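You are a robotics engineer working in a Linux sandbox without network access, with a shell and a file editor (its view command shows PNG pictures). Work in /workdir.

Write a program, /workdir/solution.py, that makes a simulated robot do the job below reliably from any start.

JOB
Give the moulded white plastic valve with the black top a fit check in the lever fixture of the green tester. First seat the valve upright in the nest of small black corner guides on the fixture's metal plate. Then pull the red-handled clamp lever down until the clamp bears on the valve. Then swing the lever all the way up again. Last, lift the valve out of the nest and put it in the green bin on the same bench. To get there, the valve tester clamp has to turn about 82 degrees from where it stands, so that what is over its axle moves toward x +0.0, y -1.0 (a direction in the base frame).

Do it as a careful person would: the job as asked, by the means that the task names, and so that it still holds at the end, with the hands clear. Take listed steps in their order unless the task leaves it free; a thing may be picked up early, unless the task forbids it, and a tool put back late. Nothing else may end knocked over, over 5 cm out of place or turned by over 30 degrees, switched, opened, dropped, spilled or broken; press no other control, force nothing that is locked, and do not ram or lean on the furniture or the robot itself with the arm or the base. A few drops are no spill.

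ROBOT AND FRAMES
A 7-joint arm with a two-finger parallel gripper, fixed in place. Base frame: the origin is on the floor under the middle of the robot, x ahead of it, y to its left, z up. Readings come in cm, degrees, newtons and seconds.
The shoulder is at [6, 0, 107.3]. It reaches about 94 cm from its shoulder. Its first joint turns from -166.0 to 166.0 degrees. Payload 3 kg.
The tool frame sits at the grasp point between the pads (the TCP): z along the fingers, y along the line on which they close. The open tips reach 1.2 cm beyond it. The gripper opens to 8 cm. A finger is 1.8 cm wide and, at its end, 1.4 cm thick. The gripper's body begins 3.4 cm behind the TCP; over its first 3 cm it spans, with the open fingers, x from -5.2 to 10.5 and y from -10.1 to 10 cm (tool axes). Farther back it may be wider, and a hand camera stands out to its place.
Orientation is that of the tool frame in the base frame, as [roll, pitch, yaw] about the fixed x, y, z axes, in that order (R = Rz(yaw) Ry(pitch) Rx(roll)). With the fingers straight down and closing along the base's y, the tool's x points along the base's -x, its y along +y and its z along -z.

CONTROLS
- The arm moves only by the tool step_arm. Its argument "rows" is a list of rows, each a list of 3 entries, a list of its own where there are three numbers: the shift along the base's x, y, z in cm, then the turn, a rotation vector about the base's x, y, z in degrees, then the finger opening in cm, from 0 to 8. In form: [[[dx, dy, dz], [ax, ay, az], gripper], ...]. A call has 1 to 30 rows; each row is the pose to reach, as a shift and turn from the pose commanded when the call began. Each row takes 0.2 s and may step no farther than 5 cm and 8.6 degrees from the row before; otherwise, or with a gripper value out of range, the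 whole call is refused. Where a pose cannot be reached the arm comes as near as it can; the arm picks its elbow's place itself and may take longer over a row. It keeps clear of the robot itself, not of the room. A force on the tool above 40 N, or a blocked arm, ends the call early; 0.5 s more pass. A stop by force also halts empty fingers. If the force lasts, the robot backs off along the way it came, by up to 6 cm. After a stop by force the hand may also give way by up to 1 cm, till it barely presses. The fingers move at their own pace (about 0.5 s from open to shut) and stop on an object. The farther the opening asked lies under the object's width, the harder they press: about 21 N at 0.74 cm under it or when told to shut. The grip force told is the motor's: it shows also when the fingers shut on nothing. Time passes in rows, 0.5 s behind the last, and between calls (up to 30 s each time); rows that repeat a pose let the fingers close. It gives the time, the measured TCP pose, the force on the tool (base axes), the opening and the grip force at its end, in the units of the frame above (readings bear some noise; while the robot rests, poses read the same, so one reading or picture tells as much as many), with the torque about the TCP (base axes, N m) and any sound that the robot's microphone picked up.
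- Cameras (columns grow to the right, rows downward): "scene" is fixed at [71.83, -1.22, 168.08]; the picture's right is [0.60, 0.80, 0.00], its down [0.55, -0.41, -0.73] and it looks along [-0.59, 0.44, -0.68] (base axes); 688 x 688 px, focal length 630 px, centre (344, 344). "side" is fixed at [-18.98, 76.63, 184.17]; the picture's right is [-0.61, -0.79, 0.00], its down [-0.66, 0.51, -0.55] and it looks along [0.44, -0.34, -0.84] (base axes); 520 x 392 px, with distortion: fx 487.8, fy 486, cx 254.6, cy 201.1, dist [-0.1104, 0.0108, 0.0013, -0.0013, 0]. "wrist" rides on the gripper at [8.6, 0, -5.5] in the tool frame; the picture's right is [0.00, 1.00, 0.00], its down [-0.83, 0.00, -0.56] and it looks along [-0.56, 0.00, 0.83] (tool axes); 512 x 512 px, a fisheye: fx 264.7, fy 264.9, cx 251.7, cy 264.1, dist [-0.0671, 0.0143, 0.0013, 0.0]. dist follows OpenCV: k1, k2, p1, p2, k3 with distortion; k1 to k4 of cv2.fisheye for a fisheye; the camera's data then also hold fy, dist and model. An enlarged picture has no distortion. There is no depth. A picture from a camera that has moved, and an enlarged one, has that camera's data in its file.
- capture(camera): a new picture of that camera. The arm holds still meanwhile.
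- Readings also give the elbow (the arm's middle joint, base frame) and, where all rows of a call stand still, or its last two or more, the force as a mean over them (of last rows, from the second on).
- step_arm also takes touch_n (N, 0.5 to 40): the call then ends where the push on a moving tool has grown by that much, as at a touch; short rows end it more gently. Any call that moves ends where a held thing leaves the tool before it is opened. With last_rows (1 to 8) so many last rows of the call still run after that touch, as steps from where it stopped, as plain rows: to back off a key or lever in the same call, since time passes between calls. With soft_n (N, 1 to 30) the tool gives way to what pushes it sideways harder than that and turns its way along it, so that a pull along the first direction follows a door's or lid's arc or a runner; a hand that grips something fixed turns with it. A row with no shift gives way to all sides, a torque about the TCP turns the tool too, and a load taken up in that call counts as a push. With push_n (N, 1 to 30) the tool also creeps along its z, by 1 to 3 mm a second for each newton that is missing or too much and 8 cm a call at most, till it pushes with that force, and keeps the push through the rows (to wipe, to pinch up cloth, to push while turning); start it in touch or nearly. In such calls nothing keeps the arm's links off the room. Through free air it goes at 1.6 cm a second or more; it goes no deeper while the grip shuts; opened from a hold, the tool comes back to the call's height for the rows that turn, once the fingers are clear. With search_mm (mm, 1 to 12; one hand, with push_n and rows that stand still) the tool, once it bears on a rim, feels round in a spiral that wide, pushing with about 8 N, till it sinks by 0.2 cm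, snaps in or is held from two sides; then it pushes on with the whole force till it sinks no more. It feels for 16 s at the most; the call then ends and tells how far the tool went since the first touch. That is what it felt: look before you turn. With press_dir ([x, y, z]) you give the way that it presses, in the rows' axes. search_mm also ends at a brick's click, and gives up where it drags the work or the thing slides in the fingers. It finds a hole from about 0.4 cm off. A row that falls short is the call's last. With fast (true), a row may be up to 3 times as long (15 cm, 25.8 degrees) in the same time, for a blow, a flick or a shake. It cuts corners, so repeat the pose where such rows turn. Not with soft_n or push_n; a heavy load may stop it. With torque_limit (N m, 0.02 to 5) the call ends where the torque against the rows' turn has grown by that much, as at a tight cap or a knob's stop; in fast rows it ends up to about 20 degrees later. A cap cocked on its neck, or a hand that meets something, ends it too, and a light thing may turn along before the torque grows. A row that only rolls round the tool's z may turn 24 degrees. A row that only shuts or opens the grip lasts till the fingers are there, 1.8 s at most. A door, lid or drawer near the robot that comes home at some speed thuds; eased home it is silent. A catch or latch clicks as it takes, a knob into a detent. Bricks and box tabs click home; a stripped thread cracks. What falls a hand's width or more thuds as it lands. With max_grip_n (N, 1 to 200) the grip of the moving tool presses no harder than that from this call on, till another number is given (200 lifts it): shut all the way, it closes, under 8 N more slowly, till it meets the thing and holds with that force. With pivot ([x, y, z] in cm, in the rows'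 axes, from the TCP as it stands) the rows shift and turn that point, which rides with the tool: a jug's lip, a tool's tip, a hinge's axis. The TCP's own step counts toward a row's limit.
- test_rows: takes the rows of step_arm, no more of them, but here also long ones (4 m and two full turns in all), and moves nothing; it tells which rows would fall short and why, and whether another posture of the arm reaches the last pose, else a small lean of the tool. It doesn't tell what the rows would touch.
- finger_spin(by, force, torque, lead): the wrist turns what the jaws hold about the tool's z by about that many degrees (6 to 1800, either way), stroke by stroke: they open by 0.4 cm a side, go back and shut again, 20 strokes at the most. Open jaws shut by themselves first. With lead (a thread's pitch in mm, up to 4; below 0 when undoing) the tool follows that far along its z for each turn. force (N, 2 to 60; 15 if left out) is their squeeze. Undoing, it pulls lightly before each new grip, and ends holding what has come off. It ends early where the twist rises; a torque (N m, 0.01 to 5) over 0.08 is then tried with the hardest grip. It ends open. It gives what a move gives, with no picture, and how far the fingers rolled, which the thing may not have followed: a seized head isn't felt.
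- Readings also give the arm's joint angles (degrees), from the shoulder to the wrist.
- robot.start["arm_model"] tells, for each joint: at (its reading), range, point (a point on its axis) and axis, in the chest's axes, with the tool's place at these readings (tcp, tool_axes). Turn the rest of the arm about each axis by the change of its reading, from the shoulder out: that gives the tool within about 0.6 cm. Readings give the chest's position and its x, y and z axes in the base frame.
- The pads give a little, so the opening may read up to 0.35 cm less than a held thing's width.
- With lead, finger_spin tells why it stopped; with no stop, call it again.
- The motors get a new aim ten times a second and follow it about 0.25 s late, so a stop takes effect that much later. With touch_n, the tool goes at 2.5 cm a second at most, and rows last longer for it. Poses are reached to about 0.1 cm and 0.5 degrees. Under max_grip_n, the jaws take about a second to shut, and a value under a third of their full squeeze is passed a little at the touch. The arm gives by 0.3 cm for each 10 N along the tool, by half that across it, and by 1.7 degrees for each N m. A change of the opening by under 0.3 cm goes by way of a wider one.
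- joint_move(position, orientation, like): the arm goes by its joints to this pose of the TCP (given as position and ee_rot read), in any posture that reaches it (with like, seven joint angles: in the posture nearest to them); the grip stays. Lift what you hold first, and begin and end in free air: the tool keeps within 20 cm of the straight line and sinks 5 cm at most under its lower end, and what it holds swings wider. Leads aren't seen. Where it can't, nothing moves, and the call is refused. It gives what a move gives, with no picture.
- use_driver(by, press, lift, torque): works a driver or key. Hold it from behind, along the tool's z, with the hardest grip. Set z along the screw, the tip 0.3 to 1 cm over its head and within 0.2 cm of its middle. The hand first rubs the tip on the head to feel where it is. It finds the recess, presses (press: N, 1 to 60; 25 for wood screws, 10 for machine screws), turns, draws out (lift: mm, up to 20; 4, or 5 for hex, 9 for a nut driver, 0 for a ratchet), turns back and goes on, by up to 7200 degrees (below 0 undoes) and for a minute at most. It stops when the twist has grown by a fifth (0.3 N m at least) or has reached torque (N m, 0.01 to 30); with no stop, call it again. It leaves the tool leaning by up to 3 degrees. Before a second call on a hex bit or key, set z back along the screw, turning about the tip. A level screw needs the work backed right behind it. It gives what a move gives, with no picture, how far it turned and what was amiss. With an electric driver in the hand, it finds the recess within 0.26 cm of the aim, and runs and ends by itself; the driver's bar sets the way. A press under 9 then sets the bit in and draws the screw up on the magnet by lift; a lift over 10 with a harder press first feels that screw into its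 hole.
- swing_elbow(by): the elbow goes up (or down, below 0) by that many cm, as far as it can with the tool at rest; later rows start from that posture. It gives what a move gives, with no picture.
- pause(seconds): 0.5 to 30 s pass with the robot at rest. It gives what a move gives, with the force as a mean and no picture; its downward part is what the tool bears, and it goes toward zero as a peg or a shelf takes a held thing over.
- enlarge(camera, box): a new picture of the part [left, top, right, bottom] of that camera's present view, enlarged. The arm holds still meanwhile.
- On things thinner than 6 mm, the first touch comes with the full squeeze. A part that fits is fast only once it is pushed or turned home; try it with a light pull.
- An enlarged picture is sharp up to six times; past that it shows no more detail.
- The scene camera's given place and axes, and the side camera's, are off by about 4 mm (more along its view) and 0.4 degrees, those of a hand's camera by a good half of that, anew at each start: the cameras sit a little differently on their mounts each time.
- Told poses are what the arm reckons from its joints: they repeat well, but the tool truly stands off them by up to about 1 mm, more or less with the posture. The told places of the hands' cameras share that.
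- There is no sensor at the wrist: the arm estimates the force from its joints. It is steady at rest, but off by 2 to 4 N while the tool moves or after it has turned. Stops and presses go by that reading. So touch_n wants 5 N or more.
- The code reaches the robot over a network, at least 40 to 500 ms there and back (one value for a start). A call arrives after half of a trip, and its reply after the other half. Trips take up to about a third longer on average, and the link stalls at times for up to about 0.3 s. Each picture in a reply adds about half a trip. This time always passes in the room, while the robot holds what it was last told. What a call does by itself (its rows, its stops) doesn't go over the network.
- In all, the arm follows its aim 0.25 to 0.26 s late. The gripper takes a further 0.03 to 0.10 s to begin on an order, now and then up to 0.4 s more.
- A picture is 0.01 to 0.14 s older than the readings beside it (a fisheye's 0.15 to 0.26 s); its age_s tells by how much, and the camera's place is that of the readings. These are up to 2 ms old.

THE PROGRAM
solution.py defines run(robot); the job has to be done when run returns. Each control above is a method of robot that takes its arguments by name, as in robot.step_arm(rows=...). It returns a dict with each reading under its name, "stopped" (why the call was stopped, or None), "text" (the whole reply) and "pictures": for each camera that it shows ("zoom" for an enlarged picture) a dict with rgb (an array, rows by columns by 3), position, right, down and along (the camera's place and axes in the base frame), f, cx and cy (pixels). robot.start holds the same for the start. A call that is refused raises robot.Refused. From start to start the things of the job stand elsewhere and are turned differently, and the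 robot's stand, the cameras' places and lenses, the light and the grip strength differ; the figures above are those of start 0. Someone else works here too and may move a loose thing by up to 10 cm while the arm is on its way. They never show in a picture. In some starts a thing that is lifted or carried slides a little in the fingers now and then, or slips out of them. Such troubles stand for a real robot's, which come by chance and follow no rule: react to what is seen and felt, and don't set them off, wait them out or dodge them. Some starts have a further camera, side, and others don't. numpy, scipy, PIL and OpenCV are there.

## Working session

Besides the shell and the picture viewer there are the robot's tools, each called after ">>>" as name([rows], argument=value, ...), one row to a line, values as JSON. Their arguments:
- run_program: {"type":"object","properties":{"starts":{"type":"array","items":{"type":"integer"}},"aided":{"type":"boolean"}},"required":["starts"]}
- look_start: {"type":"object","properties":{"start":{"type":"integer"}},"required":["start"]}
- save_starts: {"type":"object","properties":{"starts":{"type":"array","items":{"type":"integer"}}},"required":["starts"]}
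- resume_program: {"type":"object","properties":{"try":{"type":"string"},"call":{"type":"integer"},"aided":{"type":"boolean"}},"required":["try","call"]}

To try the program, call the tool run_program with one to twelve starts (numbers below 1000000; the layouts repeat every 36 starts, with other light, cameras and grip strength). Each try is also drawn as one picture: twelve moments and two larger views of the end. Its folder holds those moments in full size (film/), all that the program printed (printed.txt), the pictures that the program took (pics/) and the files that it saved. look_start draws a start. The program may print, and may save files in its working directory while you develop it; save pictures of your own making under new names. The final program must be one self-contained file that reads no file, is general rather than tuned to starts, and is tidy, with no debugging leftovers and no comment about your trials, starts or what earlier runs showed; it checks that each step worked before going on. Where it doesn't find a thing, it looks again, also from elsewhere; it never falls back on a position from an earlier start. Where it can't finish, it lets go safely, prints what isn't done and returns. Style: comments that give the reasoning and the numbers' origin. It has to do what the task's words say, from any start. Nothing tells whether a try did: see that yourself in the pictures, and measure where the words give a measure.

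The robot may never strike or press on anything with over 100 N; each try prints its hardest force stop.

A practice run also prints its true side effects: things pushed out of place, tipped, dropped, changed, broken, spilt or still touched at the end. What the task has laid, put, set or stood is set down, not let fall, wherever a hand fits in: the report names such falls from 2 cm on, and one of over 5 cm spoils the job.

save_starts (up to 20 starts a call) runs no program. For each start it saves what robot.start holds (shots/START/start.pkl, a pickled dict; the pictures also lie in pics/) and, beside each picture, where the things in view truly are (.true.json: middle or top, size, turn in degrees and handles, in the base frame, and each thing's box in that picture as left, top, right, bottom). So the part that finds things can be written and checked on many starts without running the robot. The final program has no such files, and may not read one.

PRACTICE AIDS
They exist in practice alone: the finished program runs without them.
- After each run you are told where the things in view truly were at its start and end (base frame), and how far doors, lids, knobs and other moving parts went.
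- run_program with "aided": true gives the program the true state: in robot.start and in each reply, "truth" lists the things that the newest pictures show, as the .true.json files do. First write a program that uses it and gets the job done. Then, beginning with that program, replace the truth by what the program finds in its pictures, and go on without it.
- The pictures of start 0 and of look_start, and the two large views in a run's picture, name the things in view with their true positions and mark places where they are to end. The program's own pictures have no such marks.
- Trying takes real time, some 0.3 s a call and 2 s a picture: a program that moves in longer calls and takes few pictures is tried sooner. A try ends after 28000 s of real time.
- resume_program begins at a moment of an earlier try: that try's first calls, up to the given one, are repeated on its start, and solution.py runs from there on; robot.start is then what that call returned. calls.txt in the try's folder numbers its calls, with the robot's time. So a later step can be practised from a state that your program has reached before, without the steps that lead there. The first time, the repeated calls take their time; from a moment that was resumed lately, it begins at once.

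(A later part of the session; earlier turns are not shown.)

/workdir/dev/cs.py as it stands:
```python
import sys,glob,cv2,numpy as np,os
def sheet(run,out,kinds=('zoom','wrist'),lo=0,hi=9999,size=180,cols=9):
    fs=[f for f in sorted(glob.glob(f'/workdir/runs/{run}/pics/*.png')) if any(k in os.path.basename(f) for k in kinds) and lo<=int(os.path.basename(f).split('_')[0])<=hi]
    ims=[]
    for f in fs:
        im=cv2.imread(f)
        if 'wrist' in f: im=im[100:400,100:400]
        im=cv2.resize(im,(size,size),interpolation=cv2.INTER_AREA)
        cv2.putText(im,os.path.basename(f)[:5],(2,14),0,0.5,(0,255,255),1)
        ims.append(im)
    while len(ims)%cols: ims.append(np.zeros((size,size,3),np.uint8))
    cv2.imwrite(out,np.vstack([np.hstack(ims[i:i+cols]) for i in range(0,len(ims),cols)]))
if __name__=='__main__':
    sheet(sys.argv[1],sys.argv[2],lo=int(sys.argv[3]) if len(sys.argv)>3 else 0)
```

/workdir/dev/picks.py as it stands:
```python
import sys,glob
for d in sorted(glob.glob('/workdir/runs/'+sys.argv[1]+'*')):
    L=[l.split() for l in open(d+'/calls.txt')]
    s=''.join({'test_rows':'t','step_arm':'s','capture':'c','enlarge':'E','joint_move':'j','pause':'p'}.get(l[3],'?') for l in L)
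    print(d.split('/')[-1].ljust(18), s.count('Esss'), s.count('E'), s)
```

>>> run_program(starts=[95603,106281,246873,833273,671510,527067,713080,841598,646315,100800,128576,956178])

```text
start 95603: the program ran to its end; ended at 181 s after 97 calls; force stops 0; side effects: none; picture: runs/051_start95603/film.png
truly, at the start (base frame, cm): solenoid valve middle [11.0, 45.9, 88.3], turned 113.0 degrees; valve tester nest top [44.5, 58.7, 87.0], turned -45.0 degrees; valve tester clamp middle [49.1, 63.3, 106.8], turned to 85.0 degrees (shut -3.0, open 85.0); parts bin middle [32.5, 35.7, 88.0], turned -32.0 degrees; hose cuff middle [14.5, 53.4, 87.7], turned 45.0 degrees
truly, at the end (base frame, cm): solenoid valve middle [32.2, 35.3, 88.6], turned 146.0 degrees; valve tester nest top [44.5, 58.7, 87.0], turned -45.0 degrees; valve tester clamp middle [49.1, 63.3, 106.8], turned to 85.0 degrees (shut -3.0, open 85.0); parts bin middle [32.5, 35.7, 88.0], turned -32.0 degrees; valve tester power switch middle [50.6, 41.2, 95.0], turned to 90.0 degrees (shut 0.0, open 90.0); valve tester air dial middle [56.1, 35.6, 95.0], turned to 0.0 degrees (shut 0.0, open 120.0); valve tester start button middle [62.0, 30.5, 95.0], slid to -0.0 (shut 0.0, open 0.4); valve tester right sealing cup middle [49.5, 53.8, 88.7], slid to -0.0 (shut 0.0, open 2.6); valve tester left sealing cup middle [39.6, 63.6, 88.7], slid to -0.0 (shut 0.0, open 2.6); hose cuff middle [14.5, 53.4, 87.7], turned 45.0 degrees
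truly, parts that move: valve tester clamp turns from -3 (shut) to 85 (open) degrees: 85 at the start, -0.7 to 85 on the way, 85 at the end; valve tester power switch turns from 0 (shut) to 90 (open) degrees: 90 at the start, 90 to 90 on the way, 90 at the end; valve tester air dial turns from 0 (shut) to 120 (open) degrees: 0 at the start, 0 to 0 on the way, 0 at the end; valve tester left sealing cup slides from 0 (shut) to 26 (open) mm: -0 at the start, -0 to -0 on the way, -0 at the end; valve tester right sealing cup slides from 0 (shut) to 26 (open) mm: -0 at the start, -0 to -0 on the way, -0 at the end; valve tester start button slides from 0 (shut) to 4 (open) mm: -0 at the start, -0 to -0 on the way, -0 at the end; valve bench top drawer slides from 0 (shut) to 382 (open) mm: 0 at the start, 0 to 0 on the way, 0 at the end; valve bench middle drawer slides from 0 (shut) to 382 (open) mm: 0 at the start, 0 to 0 on the way, 0 at the end

start 106281: the program ran to its end; ended at 211 s after 105 calls; force stops 0; side effects: none; picture: runs/051_start106281/film.png
truly, at the start (base frame, cm): solenoid valve middle [41.8, -9.2, 88.3], turned 119.0 degrees; valve tester nest top [63.0, -20.0, 87.0], turned -90.0 degrees; valve tester clamp middle [69.5, -20.0, 106.8], turned to 85.0 degrees (shut -3.0, open 85.0); parts bin middle [32.8, -54.6, 88.0], turned 177.0 degrees; hose cuff middle [32.2, -6.0, 87.7], turned 0.0 degrees
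truly, at the end (base frame, cm): solenoid valve middle [32.5, -54.5, 88.6], turned 114.0 degrees; valve tester nest top [63.0, -20.0, 87.0], turned -90.0 degrees; valve tester clamp middle [69.5, -20.0, 106.8], turned to 85.0 degrees (shut -3.0, open 85.0); parts bin middle [32.8, -54.6, 88.0], turned 178.0 degrees; valve tester start button middle [55.4, -52.3, 95.0], slid to -0.0 (shut 0.0, open 0.4); valve tester air dial middle [54.9, -44.5, 95.0], turned to 0.0 degrees (shut 0.0, open 120.0); valve tester power switch middle [54.9, -36.7, 95.0], turned to 90.0 degrees (shut 0.0, open 90.0)
truly, parts that move: valve tester clamp turns from -3 (shut) to 85 (open) degrees: 85 at the start, -0.7 to 85 on the way, 85 at the end; valve tester power switch turns from 0 (shut) to 90 (open) degrees: 90 at the start, 90 to 90 on the way, 90 at the end; valve tester air dial turns from 0 (shut) to 120 (open) degrees: 0 at the start, 0 to 0 on the way, 0 at the end; valve tester start button slides from 0 (shut) to 4 (open) mm: -0 at the start, -0 to -0 on the way, -0 at the end; valve tester left sealing cup slides from 0 (shut) to 26 (open) mm: -0 at the start, -0 to -0 on the way, -0 at the end; valve tester right sealing cup slides from 0 (shut) to 26 (open) mm: -0 at the start, -0 to -0 on the way, -0 at the end; valve bench top drawer slides from 0 (shut) to 382 (open) mm: 0 at the start, 0 to 0 on the way, 0 at the end; valve bench middle drawer slides from 0 (shut) to 382 (open) mm: 0 at the start, 0 to 0 on the way, 0 at the end

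start 246873: the program ran to its end; ended at 223 s after 101 calls; force stops 0; side effects: none; picture: runs/051_start246873/film.png
truly, at the start (base frame, cm): solenoid valve middle [7.6, 29.4, 88.3], turned 117.0 degrees; valve tester nest top [25.0, 63.0, 87.0], turned 0.0 degrees; valve tester clamp middle [25.0, 69.5, 106.8], turned to 85.0 degrees (shut -3.0, open 85.0); parts bin middle [43.8, 38.4, 88.0], turned 110.0 degrees; hose cuff middle [6.8, 38.0, 87.7], turned 90.0 degrees; solder station heat knob middle [-29.8, 59.0, 87.8], turned to 0.0 degrees (shut 0.0, open 270.0); solder station middle [-25.0, 67.2, 91.8], turned 0.0 degrees; cable offcut middle [-31.0, 41.0, 85.4]; cable offcut middle [-31.0, 34.1, 85.4]
truly, at the end (base frame, cm): solenoid valve middle [43.8, 38.2, 88.6], turned -10.0 degrees; valve tester nest top [25.0, 63.0, 87.0], turned 0.0 degrees; valve tester clamp middle [25.0, 69.5, 106.8], turned to 85.0 degrees (shut -3.0, open 85.0); parts bin middle [43.8, 38.4, 88.0], turned 110.0 degrees; valve tester power switch middle [41.7, 54.9, 95.0], turned to 90.0 degrees (shut 0.0, open 90.0); valve tester air dial middle [49.5, 54.9, 95.0], turned to 0.0 degrees (shut 0.0, open 120.0); valve tester start button middle [57.3, 55.4, 95.0], slid to -0.0 (shut 0.0, open 0.4); valve tester right sealing cup middle [32.0, 63.0, 88.7], slid to -0.0 (shut 0.0, open 2.6); valve tester left sealing cup middle [18.0, 63.0, 88.7], slid to -0.0 (shut 0.0, open 2.6); hose cuff middle [6.8, 38.0, 87.7], turned 90.0 degrees
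truly, parts that move: valve tester clamp turns from -3 (shut) to 85 (open) degrees: 85 at the start, -0.7 to 85 on the way, 85 at the end; solder station heat knob turns from 0 (shut) to 270 (open) degrees: 0 at the start, 0 to 0 on the way, 0 at the end; valve tester left sealing cup slides from 0 (shut) to 26 (open) mm: -0 at the start, -0 to -0 on the way, -0 at the end; valve tester power switch turns from 0 (shut) to 90 (open) degrees: 90 at the start, 90 to 90 on the way, 90 at the end; valve tester right sealing cup slides from 0 (shut) to 26 (open) mm: -0 at the start, -0 to -0 on the way, -0 at the end; valve tester air dial turns from 0 (shut) to 120 (open) degrees: 0 at the start, 0 to 0 on the way, 0 at the end; valve tester start button slides from 0 (shut) to 4 (open) mm: -0 at the start, -0 to -0 on the way, -0 at the end; valve bench top drawer slides from 0 (shut) to 382 (open) mm: 0 at the start, 0 to 0 on the way, 0 at the end

start 833273: the program ran to its end; ended at 270 s after 132 calls; force stops 0; side effects: none; picture: runs/051_start833273/film.png
truly, at the start (base frame, cm): solenoid valve middle [22.1, 29.3, 88.3], turned -20.0 degrees; valve tester nest top [20.0, 63.0, 87.0], turned 0.0 degrees; valve tester clamp middle [20.0, 69.5, 106.8], turned to 85.0 degrees (shut -3.0, open 85.0); parts bin middle [39.8, 45.1, 88.0], turned 3.0 degrees; valve tester power switch middle [36.7, 54.9, 95.0], turned to 90.0 degrees (shut 0.0, open 90.0)
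truly, at the end (base frame, cm): solenoid valve middle [40.0, 42.1, 88.6], turned -176.0 degrees; valve tester nest top [20.0, 63.0, 87.0], turned 0.0 degrees; valve tester clamp middle [20.0, 69.5, 106.8], turned to 85.0 degrees (shut -3.0, open 85.0); parts bin middle [39.8, 45.1, 88.0], turned 3.0 degrees; valve tester power switch middle [36.7, 54.9, 95.0], turned to 90.0 degrees (shut 0.0, open 90.0); valve tester air dial middle [44.5, 54.9, 95.0], turned to 0.0 degrees (shut 0.0, open 120.0); hose cuff middle [12.0, 38.0, 87.7], turned 90.0 degrees; valve tester start button middle [52.3, 55.4, 95.0], slid to -0.0 (shut 0.0, open 0.4); valve tester right sealing cup middle [27.0, 63.0, 88.7], slid to -0.0 (shut 0.0, open 2.6); valve tester left sealing cup middle [13.0, 63.0, 88.7], slid to -0.0 (shut 0.0, open 2.6)
truly, parts that move: valve tester clamp turns from -3 (shut) to 85 (open) degrees: 85 at the start, -0.7 to 85 on the way, 85 at the end; valve tester power switch turns from 0 (shut) to 90 (open) degrees: 90 at the start, 90 to 90 on the way, 90 at the end; valve tester air dial turns from 0 (shut) to 120 (open) degrees: 0 at the start, 0 to 0 on the way, 0 at the end; valve tester start button slides from 0 (shut) to 4 (open) mm: -0 at the start, -0 to -0 on the way, -0 at the end; valve tester right sealing cup slides from 0 (shut) to 26 (open) mm: -0 at the start, -0 to -0 on the way, -0 at the end; valve tester left sealing cup slides from 0 (shut) to 26 (open) mm: -0 at the start, -0 to -0 on the way, -0 at the end; valve bench top drawer slides from 0 (shut) to 382 (open) mm: 0 at the start, 0 to 0 on the way, 0 at the end; valve bench middle drawer slides from 0 (shut) to 382 (open) mm: 0 at the start, 0 to 0 on the way, 0 at the end

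start 671510: the program ran to its end; ended at 191 s after 98 calls; force stops 0; side effects: none; picture: runs/051_start671510/film.png
truly, at the start (base frame, cm): solenoid valve middle [43.4, 21.1, 88.3], turned -126.0 degrees; valve tester nest top [58.7, 37.5, 87.0], turned -45.0 degrees; valve tester clamp middle [63.3, 42.0, 106.8], turned to 85.0 degrees (shut -3.0, open 85.0); parts bin middle [49.8, 9.2, 88.0], turned 150.0 degrees; hose cuff middle [28.6, 27.2, 87.7], turned 45.0 degrees
truly, at the end (base frame, cm): solenoid valve middle [49.8, 9.3, 88.6], turned -70.0 degrees; valve tester nest top [58.7, 37.5, 87.0], turned -45.0 degrees; valve tester clamp middle [63.3, 42.0, 106.8], turned to 85.0 degrees (shut -3.0, open 85.0); parts bin middle [49.8, 9.2, 88.0], turned 150.0 degrees; valve tester power switch middle [64.8, 19.9, 95.0], turned to 90.0 degrees (shut 0.0, open 90.0); valve tester air dial middle [70.3, 14.4, 95.0], turned to 0.0 degrees (shut 0.0, open 120.0); valve tester start button middle [76.2, 9.3, 95.0], slid to -0.0 (shut 0.0, open 0.4); valve tester right sealing cup middle [63.6, 32.5, 88.7], slid to -0.0 (shut 0.0, open 2.6); hose cuff middle [28.6, 27.2, 87.7], turned 45.0 degrees; valve tester left sealing cup middle [53.8, 42.4, 88.7], slid to -0.0 (shut 0.0, open 2.6)
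truly, parts that move: valve tester clamp turns from -3 (shut) to 85 (open) degrees: 85 at the start, -0.7 to 85 on the way, 85 at the end; valve tester power switch turns from 0 (shut) to 90 (open) degrees: 90 at the start, 90 to 90 on the way, 90 at the end; valve tester air dial turns from 0 (shut) to 120 (open) degrees: 0 at the start, 0 to 0 on the way, 0 at the end; valve tester left sealing cup slides from 0 (shut) to 26 (open) mm: -0 at the start, -0 to -0 on the way, -0 at the end; valve tester right sealing cup slides from 0 (shut) to 26 (open) mm: -0 at the start, -0 to -0 on the way, -0 at the end; valve tester start button slides from 0 (shut) to 4 (open) mm: -0 at the start, -0 to -0 on the way, -0 at the end; valve bench top drawer slides from 0 (shut) to 382 (open) mm: 0 at the start, 0 to 0 on the way, 0 at the end; valve bench middle drawer slides from 0 (shut) to 382 (open) mm: 0 at the start, 0 to 0 on the way, 0 at the end

start 527067: the program ran to its end; ended at 199 s after 114 calls; force stops 0; side effects: none; picture: runs/051_start527067/film.png
truly, at the start (base frame, cm): solenoid valve middle [45.5, 6.6, 88.3], turned 74.0 degrees; valve tester nest top [65.8, 30.4, 87.0], turned -45.0 degrees; valve tester clamp middle [70.3, 35.0, 106.8], turned to 85.0 degrees (shut -3.0, open 85.0); parts bin middle [78.6, -16.8, 88.0], turned 140.0 degrees; hose cuff middle [43.5, 17.3, 87.7], turned 45.0 degrees; valve tester left sealing cup middle [60.8, 35.3, 88.7], slid to -0.0 (shut 0.0, open 2.6); valve tester power switch middle [71.8, 12.9, 95.0], turned to 90.0 degrees (shut 0.0, open 90.0)
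truly, at the end (base frame, cm): solenoid valve middle [65.8, 30.3, 90.3], turned 136.0 degrees; valve tester nest top [65.8, 30.4, 87.0], turned -45.0 degrees; valve tester clamp middle [70.3, 35.0, 106.8], turned to 85.0 degrees (shut -3.0, open 85.0); parts bin middle [78.6, -16.8, 88.0], turned 140.0 degrees; valve tester right sealing cup middle [70.7, 25.5, 88.7], slid to -0.0 (shut 0.0, open 2.6); valve tester left sealing cup middle [60.8, 35.3, 88.7], slid to -0.0 (shut 0.0, open 2.6); valve tester power switch middle [71.8, 12.9, 95.0], turned to 90.0 degrees (shut 0.0, open 90.0); valve tester air dial middle [77.4, 7.3, 95.0], turned to 0.0 degrees (shut 0.0, open 120.0); parts bin middle [80.1, 52.1, 149.2], turned -47.0 degrees; parts bin middle [93.4, 38.8, 149.2], turned -47.0 degrees; valve tester start button middle [83.2, 2.2, 95.0], slid to -0.0 (shut 0.0, open 0.4); hose cuff middle [43.5, 17.3, 87.7], turned 45.0 degrees
truly, parts that move: valve tester clamp turns from -3 (shut) to 85 (open) degrees: 85 at the start, 85 to 85 on the way, 85 at the end; valve tester left sealing cup slides from 0 (shut) to 26 (open) mm: -0 at the start, -0 to -0 on the way, -0 at the end; valve tester power switch turns from 0 (shut) to 90 (open) degrees: 90 at the start, 90 to 90 on the way, 90 at the end; valve tester air dial turns from 0 (shut) to 120 (open) degrees: 0 at the start, 0 to 0 on the way, 0 at the end; valve tester start button slides from 0 (shut) to 4 (open) mm: -0 at the start, -0 to -0 on the way, -0 at the end; valve tester right sealing cup slides from 0 (shut) to 26 (open) mm: -0 at the start, -0 to -0 on the way, -0 at the end; valve bench top drawer slides from 0 (shut) to 382 (open) mm: 0 at the start, 0 to 0 on the way, 0 at the end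; valve bench middle drawer slides from 0 (shut) to 382 (open) mm: 0 at the start, 0 to 0 on the way, 0 at the end
Stopped: the lever does not go all the way up. Not done: pull the clamp down on it; swing the lever up; put the valve in the bin.

start 713080: the program ran to its end; ended at 325 s after 135 calls; force stops 0; side effects: none; picture: runs/051_start713080/film.png
truly, at the start (base frame, cm): solenoid valve middle [37.1, 21.6, 88.3], turned -5.0 degrees; valve tester nest top [58.7, 30.4, 87.0], turned -45.0 degrees; valve tester clamp middle [63.3, 35.0, 106.8], turned to 85.0 degrees (shut -3.0, open 85.0); parts bin middle [46.2, 2.2, 88.0], turned -52.0 degrees
truly, at the end (base frame, cm): solenoid valve middle [46.0, 2.3, 88.6], turned 128.0 degrees; valve tester nest top [58.7, 30.4, 87.0], turned -45.0 degrees; valve tester clamp middle [63.3, 35.0, 106.8], turned to 85.0 degrees (shut -3.0, open 85.0); parts bin middle [46.2, 2.2, 88.0], turned -52.0 degrees; valve tester power switch middle [64.8, 12.9, 95.0], turned to 90.0 degrees (shut 0.0, open 90.0); valve tester air dial middle [70.3, 7.4, 95.0], turned to 0.0 degrees (shut 0.0, open 120.0); valve tester start button middle [76.2, 2.2, 95.0], slid to -0.0 (shut 0.0, open 0.4); valve tester right sealing cup middle [63.6, 25.5, 88.7], slid to -0.0 (shut 0.0, open 2.6); hose cuff middle [28.8, 24.9, 87.7], turned 45.0 degrees; valve tester left sealing cup middle [53.8, 35.3, 88.7], slid to -0.0 (shut 0.0, open 2.6)
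truly, parts that move: valve tester clamp turns from -3 (shut) to 85 (open) degrees: 85 at the start, -0.7 to 85 on the way, 85 at the end; valve tester power switch turns from 0 (shut) to 90 (open) degrees: 90 at the start, 90 to 90 on the way, 90 at the end; valve tester air dial turns from 0 (shut) to 120 (open) degrees: 0 at the start, 0 to 0 on the way, 0 at the end; valve tester right sealing cup slides from 0 (shut) to 26 (open) mm: -0 at the start, -0 to -0 on the way, -0 at the end; valve tester left sealing cup slides from 0 (shut) to 26 (open) mm: -0 at the start, -0 to -0 on the way, -0 at the end; valve tester start button slides from 0 (shut) to 4 (open) mm: -0 at the start, -0 to -0 on the way, -0 at the end; valve bench top drawer slides from 0 (shut) to 382 (open) mm: 0 at the start, 0 to 0 on the way, 0 at the end; valve bench middle drawer slides from 0 (shut) to 382 (open) mm: 0 at the start, 0 to 0 on the way, 0 at the end

start 841598: the program ran to its end; ended at 219 s after 116 calls; force stops 0; side effects: none; picture: runs/051_start841598/film.png
truly, at the start (base frame, cm): solenoid valve middle [14.6, 30.1, 88.3], turned -129.0 degrees; valve tester nest top [20.0, 63.0, 87.0], turned 0.0 degrees; valve tester clamp middle [20.0, 69.5, 106.8], turned to 85.0 degrees (shut -3.0, open 85.0); parts bin middle [68.9, 45.9, 88.0], turned 150.0 degrees; hose cuff middle [12.8, 38.0, 87.7], turned 90.0 degrees; valve tester left sealing cup middle [13.0, 63.0, 88.7], slid to -0.0 (shut 0.0, open 2.6)
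truly, at the end (base frame, cm): solenoid valve middle [69.3, 45.6, 88.6], turned -31.0 degrees; valve tester nest top [20.0, 63.0, 87.0], turned 0.0 degrees; valve tester clamp middle [20.0, 69.5, 106.8], turned to 85.0 degrees (shut -3.0, open 85.0); parts bin middle [68.9, 45.9, 88.0], turned 150.0 degrees; valve tester start button middle [52.3, 55.4, 95.0], slid to -0.0 (shut 0.0, open 0.4); valve tester air dial middle [44.5, 54.9, 95.0], turned to 0.0 degrees (shut 0.0, open 120.0); valve tester power switch middle [36.7, 54.9, 95.0], turned to 90.0 degrees (shut 0.0, open 90.0)
truly, parts that move: valve tester clamp turns from -3 (shut) to 85 (open) degrees: 85 at the start, -0.7 to 85 on the way, 85 at the end; valve tester left sealing cup slides from 0 (shut) to 26 (open) mm: -0 at the start, -0 to -0 on the way, -0 at the end; valve tester power switch turns from 0 (shut) to 90 (open) degrees: 90 at the start, 90 to 90 on the way, 90 at the end; valve tester air dial turns from 0 (shut) to 120 (open) degrees: 0 at the start, 0 to 0 on the way, 0 at the end; valve tester right sealing cup slides from 0 (shut) to 26 (open) mm: -0 at the start, -0 to -0 on the way, -0 at the end; valve tester start button slides from 0 (shut) to 4 (open) mm: -0 at the start, -0 to -0 on the way, -0 at the end; valve bench top drawer slides from 0 (shut) to 382 (open) mm: 0 at the start, 0 to 0 on the way, 0 at the end; valve bench middle drawer slides from 0 (shut) to 382 (open) mm: 0 at the start, 0 to 0 on the way, 0 at the end

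start 646315: the program ran to its end; ended at 193 s after 103 calls; force stops 0; side effects: none; picture: runs/051_start646315/film.png
truly, at the start (base frame, cm): solenoid valve middle [11.2, 43.1, 88.3], turned -31.0 degrees; valve tester nest top [15.0, 63.0, 87.0], turned 0.0 degrees; valve tester clamp middle [15.0, 69.5, 106.8], turned to 85.0 degrees (shut -3.0, open 85.0); parts bin middle [47.4, 43.9, 88.0], turned -9.0 degrees; valve tester power switch middle [31.7, 54.9, 95.0], turned to 90.0 degrees (shut 0.0, open 90.0)
truly, at the end (base frame, cm): solenoid valve middle [47.7, 43.6, 88.6], turned -9.0 degrees; valve tester nest top [15.0, 63.0, 87.0], turned 0.0 degrees; valve tester clamp middle [15.0, 69.5, 106.8], turned to 85.0 degrees (shut -3.0, open 85.0); parts bin middle [47.4, 43.9, 88.0], turned -9.0 degrees; valve tester start button middle [47.3, 55.4, 95.0], slid to -0.0 (shut 0.0, open 0.4); valve tester air dial middle [39.5, 54.9, 95.0], turned to 0.0 degrees (shut 0.0, open 120.0); valve tester power switch middle [31.7, 54.9, 95.0], turned to 90.0 degrees (shut 0.0, open 90.0); valve tester right sealing cup middle [22.0, 63.0, 88.7], slid to -0.0 (shut 0.0, open 2.6)
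truly, parts that move: valve tester clamp turns from -3 (shut) to 85 (open) degrees: 85 at the start, -0.7 to 85 on the way, 85 at the end; valve tester power switch turns from 0 (shut) to 90 (open) degrees: 90 at the start, 90 to 90 on the way, 90 at the end; valve tester air dial turns from 0 (shut) to 120 (open) degrees: 0 at the start, 0 to 0 on the way, 0 at the end; valve tester start button slides from 0 (shut) to 4 (open) mm: -0 at the start, -0 to -0 on the way, -0 at the end; valve tester right sealing cup slides from 0 (shut) to 26 (open) mm: -0 at the start, -0 to -0 on the way, -0 at the end; valve tester left sealing cup slides from 0 (shut) to 26 (open) mm: -0 at the start, -0 to -0 on the way, -0 at the end; valve bench top drawer slides from 0 (shut) to 382 (open) mm: 0 at the start, 0 to 0 on the way, 0 at the end; valve bench middle drawer slides from 0 (shut) to 382 (open) mm: 0 at the start, 0 to 0 on the way, 0 at the end

start 100800: the program ran to its end; ended at 182 s after 99 calls; force stops 0; side effects: none; picture: runs/051_start100800/film.png
truly, at the start (base frame, cm): solenoid valve middle [19.6, 35.3, 88.3], turned -67.0 degrees; valve tester nest top [20.0, 68.0, 87.0], turned 0.0 degrees; valve tester clamp middle [20.0, 74.5, 106.8], turned to 85.0 degrees (shut -3.0, open 85.0); parts bin middle [44.5, 46.1, 88.0], turned -47.0 degrees; hose cuff middle [3.1, 43.0, 87.7], turned 90.0 degrees; valve tester left sealing cup middle [13.0, 68.0, 88.7], slid to -0.0 (shut 0.0, open 2.6)
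truly, at the end (base frame, cm): solenoid valve middle [44.8, 45.7, 88.6], turned -47.0 degrees; valve tester nest top [20.0, 68.0, 87.0], turned 0.0 degrees; valve tester clamp middle [20.0, 74.5, 106.8], turned to 85.0 degrees (shut -3.0, open 85.0); parts bin middle [44.5, 46.1, 88.0], turned -47.0 degrees; valve tester start button middle [52.3, 60.4, 95.0], slid to -0.0 (shut 0.0, open 0.4); valve tester air dial middle [44.5, 59.9, 95.0], turned to 0.0 degrees (shut 0.0, open 120.0); valve tester power switch middle [36.7, 59.9, 95.0], turned to 90.0 degrees (shut 0.0, open 90.0)
truly, parts that move: valve tester clamp turns from -3 (shut) to 85 (open) degrees: 85 at the start, -0.7 to 85 on the way, 85 at the end; valve tester left sealing cup slides from 0 (shut) to 26 (open) mm: -0 at the start, -0 to -0 on the way, -0 at the end; valve tester power switch turns from 0 (shut) to 90 (open) degrees: 90 at the start, 90 to 90 on the way, 90 at the end; valve tester air dial turns from 0 (shut) to 120 (open) degrees: 0 at the start, 0 to 0 on the way, 0 at the end; valve tester right sealing cup slides from 0 (shut) to 26 (open) mm: -0 at the start, -0 to -0 on the way, -0 at the end; valve tester start button slides from 0 (shut) to 4 (open) mm: -0 at the start, -0 to -0 on the way, -0 at the end; valve bench top drawer slides from 0 (shut) to 382 (open) mm: 0 at the start, 0 to 0 on the way, 0 at the end; valve bench middle drawer slides from 0 (shut) to 382 (open) mm: 0 at the start, 0 to 0 on the way, 0 at the end

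start 128576: the program ran to its end; ended at 225 s after 115 calls; force stops 0; side effects: none; picture: runs/051_start128576/film.png
truly, at the start (base frame, cm): solenoid valve middle [20.6, 35.7, 88.3], turned -16.0 degrees; valve tester nest top [20.0, 63.0, 87.0], turned 0.0 degrees; valve tester clamp middle [20.0, 69.5, 106.8], turned to 85.0 degrees (shut -3.0, open 85.0); parts bin middle [42.4, 41.2, 88.0], turned -85.0 degrees
truly, at the end (base frame, cm): solenoid valve middle [42.2, 40.1, 88.6], turned -16.0 degrees; valve tester nest top [20.0, 63.0, 87.0], turned 0.0 degrees; valve tester clamp middle [20.0, 69.5, 106.8], turned to 85.0 degrees (shut -3.0, open 85.0); parts bin middle [42.4, 41.2, 88.0], turned -85.0 degrees; valve tester start button middle [52.3, 55.4, 95.0], slid to -0.0 (shut 0.0, open 0.4); valve tester air dial middle [44.5, 54.9, 95.0], turned to 0.0 degrees (shut 0.0, open 120.0); valve tester power switch middle [36.7, 54.9, 95.0], turned to 90.0 degrees (shut 0.0, open 90.0); valve tester right sealing cup middle [27.0, 63.0, 88.7], slid to -0.0 (shut 0.0, open 2.6)
truly, parts that move: valve tester clamp turns from -3 (shut) to 85 (open) degrees: 85 at the start, -0.7 to 85 on the way, 85 at the end; valve tester power switch turns from 0 (shut) to 90 (open) degrees: 90 at the start, 90 to 90 on the way, 90 at the end; valve tester air dial turns from 0 (shut) to 120 (open) degrees: 0 at the start, 0 to 0 on the way, 0 at the end; valve tester start button slides from 0 (shut) to 4 (open) mm: -0 at the start, -0 to -0 on the way, -0 at the end; valve tester right sealing cup slides from 0 (shut) to 26 (open) mm: -0 at the start, -0 to -0 on the way, -0 at the end; valve tester left sealing cup slides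 from 0 (shut) to 26 (open) mm: -0 at the start, -0 to -0 on the way, -0 at the end; valve bench top drawer slides from 0 (shut) to 382 (open) mm: 0 at the start, 0 to 0 on the way, 0 at the end; valve bench middle drawer slides from 0 (shut) to 382 (open) mm: 0 at the start, 0 to 0 on the way, 0 at the end

start 956178: the program ran to its end; ended at 166 s after 94 calls; force stops 0; side effects: none; picture: runs/051_start956178/film.png
truly, at the start (base frame, cm): solenoid valve middle [9.7, 38.9, 88.3], turned -122.0 degrees; valve tester nest top [20.0, 63.0, 87.0], turned 0.0 degrees; valve tester clamp middle [20.0, 69.5, 106.8], turned to 85.0 degrees (shut -3.0, open 85.0); parts bin middle [37.7, 36.7, 88.0], turned 164.0 degrees; valve tester power switch middle [36.7, 54.9, 95.0], turned to 90.0 degrees (shut 0.0, open 90.0); hose cuff middle [2.6, 38.0, 87.7], turned 90.0 degrees; valve tester air dial middle [44.5, 54.9, 95.0], turned to 0.0 degrees (shut 0.0, open 120.0)
truly, at the end (base frame, cm): solenoid valve middle [37.7, 36.5, 88.6], turned 163.0 degrees; valve tester nest top [20.0, 63.0, 87.0], turned 0.0 degrees; valve tester clamp middle [20.0, 69.5, 106.8], turned to 85.0 degrees (shut -3.0, open 85.0); parts bin middle [37.7, 36.7, 88.0], turned 164.0 degrees; valve tester power switch middle [36.7, 54.9, 95.0], turned to 90.0 degrees (shut 0.0, open 90.0); valve tester air dial middle [44.5, 54.9, 95.0], turned to 0.0 degrees (shut 0.0, open 120.0); valve tester start button middle [52.3, 55.4, 95.0], slid to -0.0 (shut 0.0, open 0.4); valve tester right sealing cup middle [27.0, 63.0, 88.7], slid to -0.0 (shut 0.0, open 2.6); hose cuff middle [2.6, 38.0, 87.7], turned 90.0 degrees; valve tester left sealing cup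 middle [13.0, 63.0, 88.7], slid to -0.0 (shut 0.0, open 2.6)
truly, parts that move: valve tester clamp turns from -3 (shut) to 85 (open) degrees: 85 at the start, -0.7 to 85 on the way, 85 at the end; valve tester power switch turns from 0 (shut) to 90 (open) degrees: 90 at the start, 90 to 90 on the way, 90 at the end; valve tester air dial turns from 0 (shut) to 120 (open) degrees: 0 at the start, 0 to 0 on the way, 0 at the end; valve tester right sealing cup slides from 0 (shut) to 26 (open) mm: -0 at the start, -0 to -0 on the way, -0 at the end; valve tester start button slides from 0 (shut) to 4 (open) mm: -0 at the start, -0 to -0 on the way, -0 at the end; valve tester left sealing cup slides from 0 (shut) to 26 (open) mm: -0 at the start, -0 to -0 on the way, -0 at the end
```

```bash
cd /workdir && python dev/picks.py 051; python dev/cs.py 051_start527067 /tmp/s1.png 0; cat runs/051_start527067/calls.txt | awk '{printf "%s:%s:%s ", $1,$2,$4; if (NR%10==0) print ""}'; cat dev/z_debug.py
```

```text
051_start100800    2 8 tsscEsEscEtsEssstscctscctscctsssssEsccssssssssssssspssssssssspssccsEssjctssEssstscctscctscctssssscE
051_start106281    2 9 tssjcEsEscEtssEssstscctscctsssssEsccssssssssssssspsssssssssspssccsEssjctssEtsEssstscctscctscctscctssssscE
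051_start128576    3 11 tsscEsEscEtsEssstscctscctscctsssssEsccssssssssssssspsssssssssspssccsEssctssEssstsssscEtsEtsEssstscctscctscctssssscE
051_start246873    2 9 tsscEsEscEtssEtsEssstscctscctscctsssssEsccsssssssssssspssssssssspssccsEsjctssEssstscctscctscctssssscE
051_start527067    1 5 tscEsEscEtsEssstscctscctscctsssssEsccssssccccssssccccssssccccssssccccsssccccssssccssccccssssccccssssccccssssccsscc
051_start646315    2 10 tscEsEscEtsEssstscctscctsssssEsccsssssssssssspssssssssspssccsEssctssEsscEtsEssstscctscctscctscctssssscE
051_start671510    2 10 tssjcEsEscEtssEssstscctscctsssssEsccsssssssssssspssssssssspssccsEsctssEssjcEtsEssstscctscctssssscE
051_start713080    4 15 tssjcEsEscEtssEtssEsscEttssEssstscctscctscctsssssEsccssssssssssspsssssssssspssccsEsjctssEssstsssscEtsEssstssssjcEtsEssstscctscctssssscE
051_start833273    4 13 tscEsEscEtssEttttsEssstscctscctscctscctsssssEsccssssssssssspssssssssspssccsEsjctssEssssssscEtssEsssssscEtssEssstscctscctscctsssssjcE
051_start841598    2 9 tsscEsEscEtssEssstscctscctscctsssssEsccsssssssssssspssssssssspssccsEssjctssEtsEssstscctscctscctscctscctscctsssssjccE
051_start95603     2 8 tsscEsEscEtssEssstscctscctscctsssssEsccssssssssssspssssssssspssccsEsjctssEssstscctscctscctssssscE
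051_start956178    2 8 tscEsEscEtssEssstscctscctsssssEsccsssssssssssspsssssssssspssccsEsjctssEssstscctscctscctssssscE
1:3.0:test_rows 2:7.5:step_arm 3:7.8:capture 4:8.5:enlarge 5:14.0:step_arm 6:14.2:enlarge 7:19.7:step_arm 8:20.0:capture 9:21.4:enlarge 10:23.2:test_rows 
11:28.3:step_arm 12:28.6:enlarge 13:34.0:step_arm 14:35.7:step_arm 15:37.1:step_arm 16:37.4:test_rows 17:40.4:step_arm 18:40.7:capture 19:41.4:capture 20:43.1:test_rows 
21:46.0:step_arm 22:46.3:capture 23:47.0:capture 24:49.1:test_rows 25:52.0:step_arm 26:52.3:capture 27:53.1:capture 28:55.2:test_rows 29:57.3:step_arm 30:59.1:step_arm 
31:60.4:step_arm 32:61.9:step_arm 33:64.7:step_arm 34:65.0:enlarge 35:70.7:step_arm 36:71.1:capture 37:71.9:capture 38:77.8:step_arm 39:80.4:step_arm 40:81.8:step_arm 
41:83.4:step_arm 42:83.7:capture 43:84.6:capture 44:85.8:capture 45:86.5:capture 46:91.9:step_arm 47:94.5:step_arm 48:95.9:step_arm 49:97.5:step_arm 50:97.8:capture 
51:98.5:capture 52:99.8:capture 53:100.5:capture 54:105.5:step_arm 55:108.2:step_arm 56:109.5:step_arm 57:111.1:step_arm 58:111.4:capture 59:112.2:capture 60:113.4:capture 
61:114.1:capture 62:119.2:step_arm 63:121.8:step_arm 64:123.0:step_arm 65:124.6:step_arm 66:124.9:capture 67:125.6:capture 68:126.5:capture 69:127.3:capture 70:132.3:step_arm 
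71:133.3:step_arm 72:134.9:step_arm 73:135.2:capture 74:136.0:capture 75:136.9:capture 76:137.7:capture 77:142.4:step_arm 78:145.0:step_arm 79:146.4:step_arm 80:148.0:step_arm 
81:148.3:capture 82:149.3:capture 83:151.5:step_arm 84:152.7:step_arm 85:152.9:capture 86:153.7:capture 87:155.0:capture 88:155.7:capture 89:160.7:step_arm 90:163.1:step_arm 
91:164.5:step_arm 92:166.1:step_arm 93:166.4:capture 94:167.2:capture 95:168.9:capture 96:169.6:capture 97:174.4:step_arm 98:177.0:step_arm 99:178.4:step_arm 100:180.0:step_arm 
101:180.3:capture 102:181.1:capture 103:182.1:capture 104:182.8:capture 105:187.7:step_arm 106:190.2:step_arm 107:191.6:step_arm 108:193.2:step_arm 109:193.5:capture 110:194.3:capture 
111:196.3:step_arm 112:197.5:step_arm 113:197.7:capture 114:198.5:capture 

# ======== debug tail
import pickle, time
np.set_printoptions(precision=1, suppress=True)
_LOG, _T, _S, _P = [], {}, {"clock": 0}, []
def _say(*a, loud=False):
    line = "%5.0f " % _S["clock"] + " ".join(("%.2f" % x if isinstance(x, (float, np.floating)) else str(x)) for x in a)
    _P.append(line)
    if loud: print(line)
class _Spy:
    def __init__(s, r): 
        s.r, s.Refused, s.start = r, r.Refused, r.start
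        if r.start.get("clock", 0) > 1:
            s.start = dict(r.pause(seconds=.5), pictures={c: r.capture(camera=c)["pictures"][c] for c in ("scene", "wrist")})
        s.see(s.start)
    def see(s, r):
        _S["clock"] = r.get("clock", _S["clock"]); _S["text"] = r.get("text", "")
        for t in r.get("truth", []):
            if t.get("centre", [0, 0, 0])[2] < 125: _T[t["name"]] = t
    def __getattr__(s, n):
        def call(**k):
            r = getattr(s.r, n)(**k); s.see(r); j = _S.get("job")
            if n in ("capture", "enlarge"):
                import sys; tag = [f for f in (sys._getframe(i).f_code.co_name for i in range(2, 5)) if f not in ("w", "look", "zoom")][0]
                _LOG.append(dict(tag=tag, pics=r["pictures"], T=dict(_T), tool=j.arm.pose, tint=j.tint, grasp=j.grasp, clock=_S["clock"],
                                 bench=j.bench and (j.bench.nest, j.bench.bin, j.bench.cuff), valve=j.valve))
            elif n == "test_rows":
                if r.get("would fall short"): _say("  short", str(r["would fall short"])[:110])
            elif r.get("stopped") and "changed by" not in r["stopped"]: _say("STOP", r["stopped"][:60], np.array(r["position"]), loud=True)
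            return r
        return call
def _loc(j, p):
    if p is None: return None
    l = inv(j.bench.nest) @ p
    return "%s yaw %.0f tilt %.0f" % (l[:3, 3], np.degrees(np.arctan2(l[1, 0], l[0, 0])), np.degrees(np.arccos(np.clip(l[2, 2], -1, 1))))
def _err(p, name, key="centre", sym=180):
    t = _T.get(name)
    if not t or p is None: return ""
    return "err %s %.0f" % ((p[:3, 3] - t[key])[:2], (np.degrees(np.arctan2(p[1, 0], p[0, 0])) - t["yaw"] + sym / 2) % sym - sym / 2) + (" ttilt %s" % t["tilt"] if t.get("tilt") else "")
def _wrap(name, after):
    f = getattr(Job, name)
    def w(j, *a, **k):
        _S["q"] = []; _S["g"] = j.grasp
        r = f(j, *a, **k); after(j, r, *a); return r
    setattr(Job, name, w)
_fit = fit
def fit(*a, **k):
    r = _fit(*a, **k); _S.setdefault("q", []).append(round(float(r[1]), 2)); _S["fit"] = r[0]; return r
def _g(g):
    z = g[:3, 2]; side = np.degrees(np.arctan2(-g[1, 1], -g[0, 1])); zl = turn("z", -side)[:3, :3] @ z
    return "side %.0f lean %.0f at %s" % (side, np.degrees(np.arctan2(zl[1], -zl[2])), g[:3, 3])
def _held(j, r, *a):
    t = _T.get("solenoid valve"); c = inv(j.arm.pose); f = min(both_ways(_S["fit"]), key=lambda p: norm(between(p, j.arm.pose @ inv(j.grasp))[1]))
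    _say("held", _S["q"], "fit", (c @ f)[:3, 3], _g(inv(f) @ j.arm.pose)[:18], "true", t and apply(c, np.array([t["centre"]]))[0], t and t["tilt"], "tcp", _loc(j, j.arm.pose)[:20], "ADOPTED" if j.grasp is not _S["g"] else "", loud=j.grasp is not _S["g"])
def _loose(j, r, *a):
    b = j.bench; now = (b.bin, b.cuff); old = _S.get("loose", (None, None)); _S["loose"] = now
    mv = any(o is not None and norm(between(o, n)[0]) > 1.5 for o, n in zip(old, now))
    if mv or len(_S["q"]) == 4 or any(o is not n for o, n in zip(old, now)):
        _say("loose", _S["q"], "bin", _loc(j, b.bin), _err(b.bin, "parts bin", sym=360), "cuff", b.cuff is not None and (inv(b.nest) @ b.cuff)[:2, 3], "MOVED" * mv, loud=mv)
_wrap("fit_nest", lambda j, r, *a: _say("nest", _S["q"], _err(j.bench.nest, "valve tester nest", "top", 360)))
_wrap("find_loose_things", _loose); _wrap("track_loose_things", _loose)
_wrap("sight_valve", lambda j, r, *a: _say("valve", _S["q"], _loc(j, j.valve), _err(j.valve, "solenoid valve"), loud=j.valve is None or j.valve[2, 2] < .99))
_wrap("check_grasp", _held)
_wrap("choose_grasp", lambda j, r, *a: _say("grasp", r is not None and (_g(r[0]), round(twist(j.valve @ r[1])), "skew", round(norm(between(*r)[1]))), len(a[0]), loud=r is not None and ("lean 14 " not in _g(r[0]) or not near(*r, 1, 1))))
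_wrap("choose_drag", lambda j, r, *a: _say("drag", r and (r[1], (j.valve @ r[0])[:3, 2]), loud=True))
_wrap("drag", lambda j, r, *a: _say("dragged", j.arm.stopped, loud=True))
_wrap("pick", lambda j, r, *a: _say("pick", r, j.arm.width, j.arm.joints.round(), cramp(j.arm.pose), loud=not r))
_wrap("carry", lambda j, r, *a: _say("carry", r, j.arm.width, _loc(j, j.arm.pose)[:22], j.arm.force, loud=not r))
_wrap("sight_lever", lambda j, r, *a: _say("lever", j.angle, _T.get("valve tester clamp", {}).get("now")))
_wrap("arc", lambda j, r, *a: _say("  arc", j.angle, a[0], *j.feel_lever(), j.arm.width))
_wrap("swing", lambda j, r, *a: _say("swing", r, j.angle, j.feel_lever()[1], j.arm.width, j.arm.joints.round(), loud=not r))
_wrap("seated", lambda j, r, *a: _say("seated", r, loud=not r))
_wrap("binned", lambda j, r, *a: _say("binned", r, loud=not r))
_follow = Arm.follow
def _f(a, *w, **k):
    r = _follow(a, *w, **k)
    if not r and not a.stopped: _say("SHORT", a.joints.round(), _S["text"][:0], between(a.pose, w[-1])[0], loud=True)
    return r
Arm.follow = _f
_re = Arm.straighten
def _r(a):
    j, p = a.joints, a.pose; _re(a)
    if abs(j[2]) > 15: _say("elbow", j.round(), a.joints.round(), norm(between(p, a.pose)[0]), a.stopped, loud=abs(a.joints[2]) > 20 or abs(j[2]) > 80)
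Arm.straighten = _r
_wrap("look_from", lambda j, r, *a: _say("joints", j.arm.joints.round()))
_init, _run = Job.__init__, run
def _newinit(j, r): _S["job"] = j; _init(j, r)
Job.__init__ = _newinit
def run(robot):
    t = time.process_time()
    try: _run(_Spy(robot))
    finally:
        _say("cpu", time.process_time() - t)
        pickle.dump(_LOG, open("log.pkl", "wb")); open("trace.txt", "w").write("\n".join(_P) + "\n")
```

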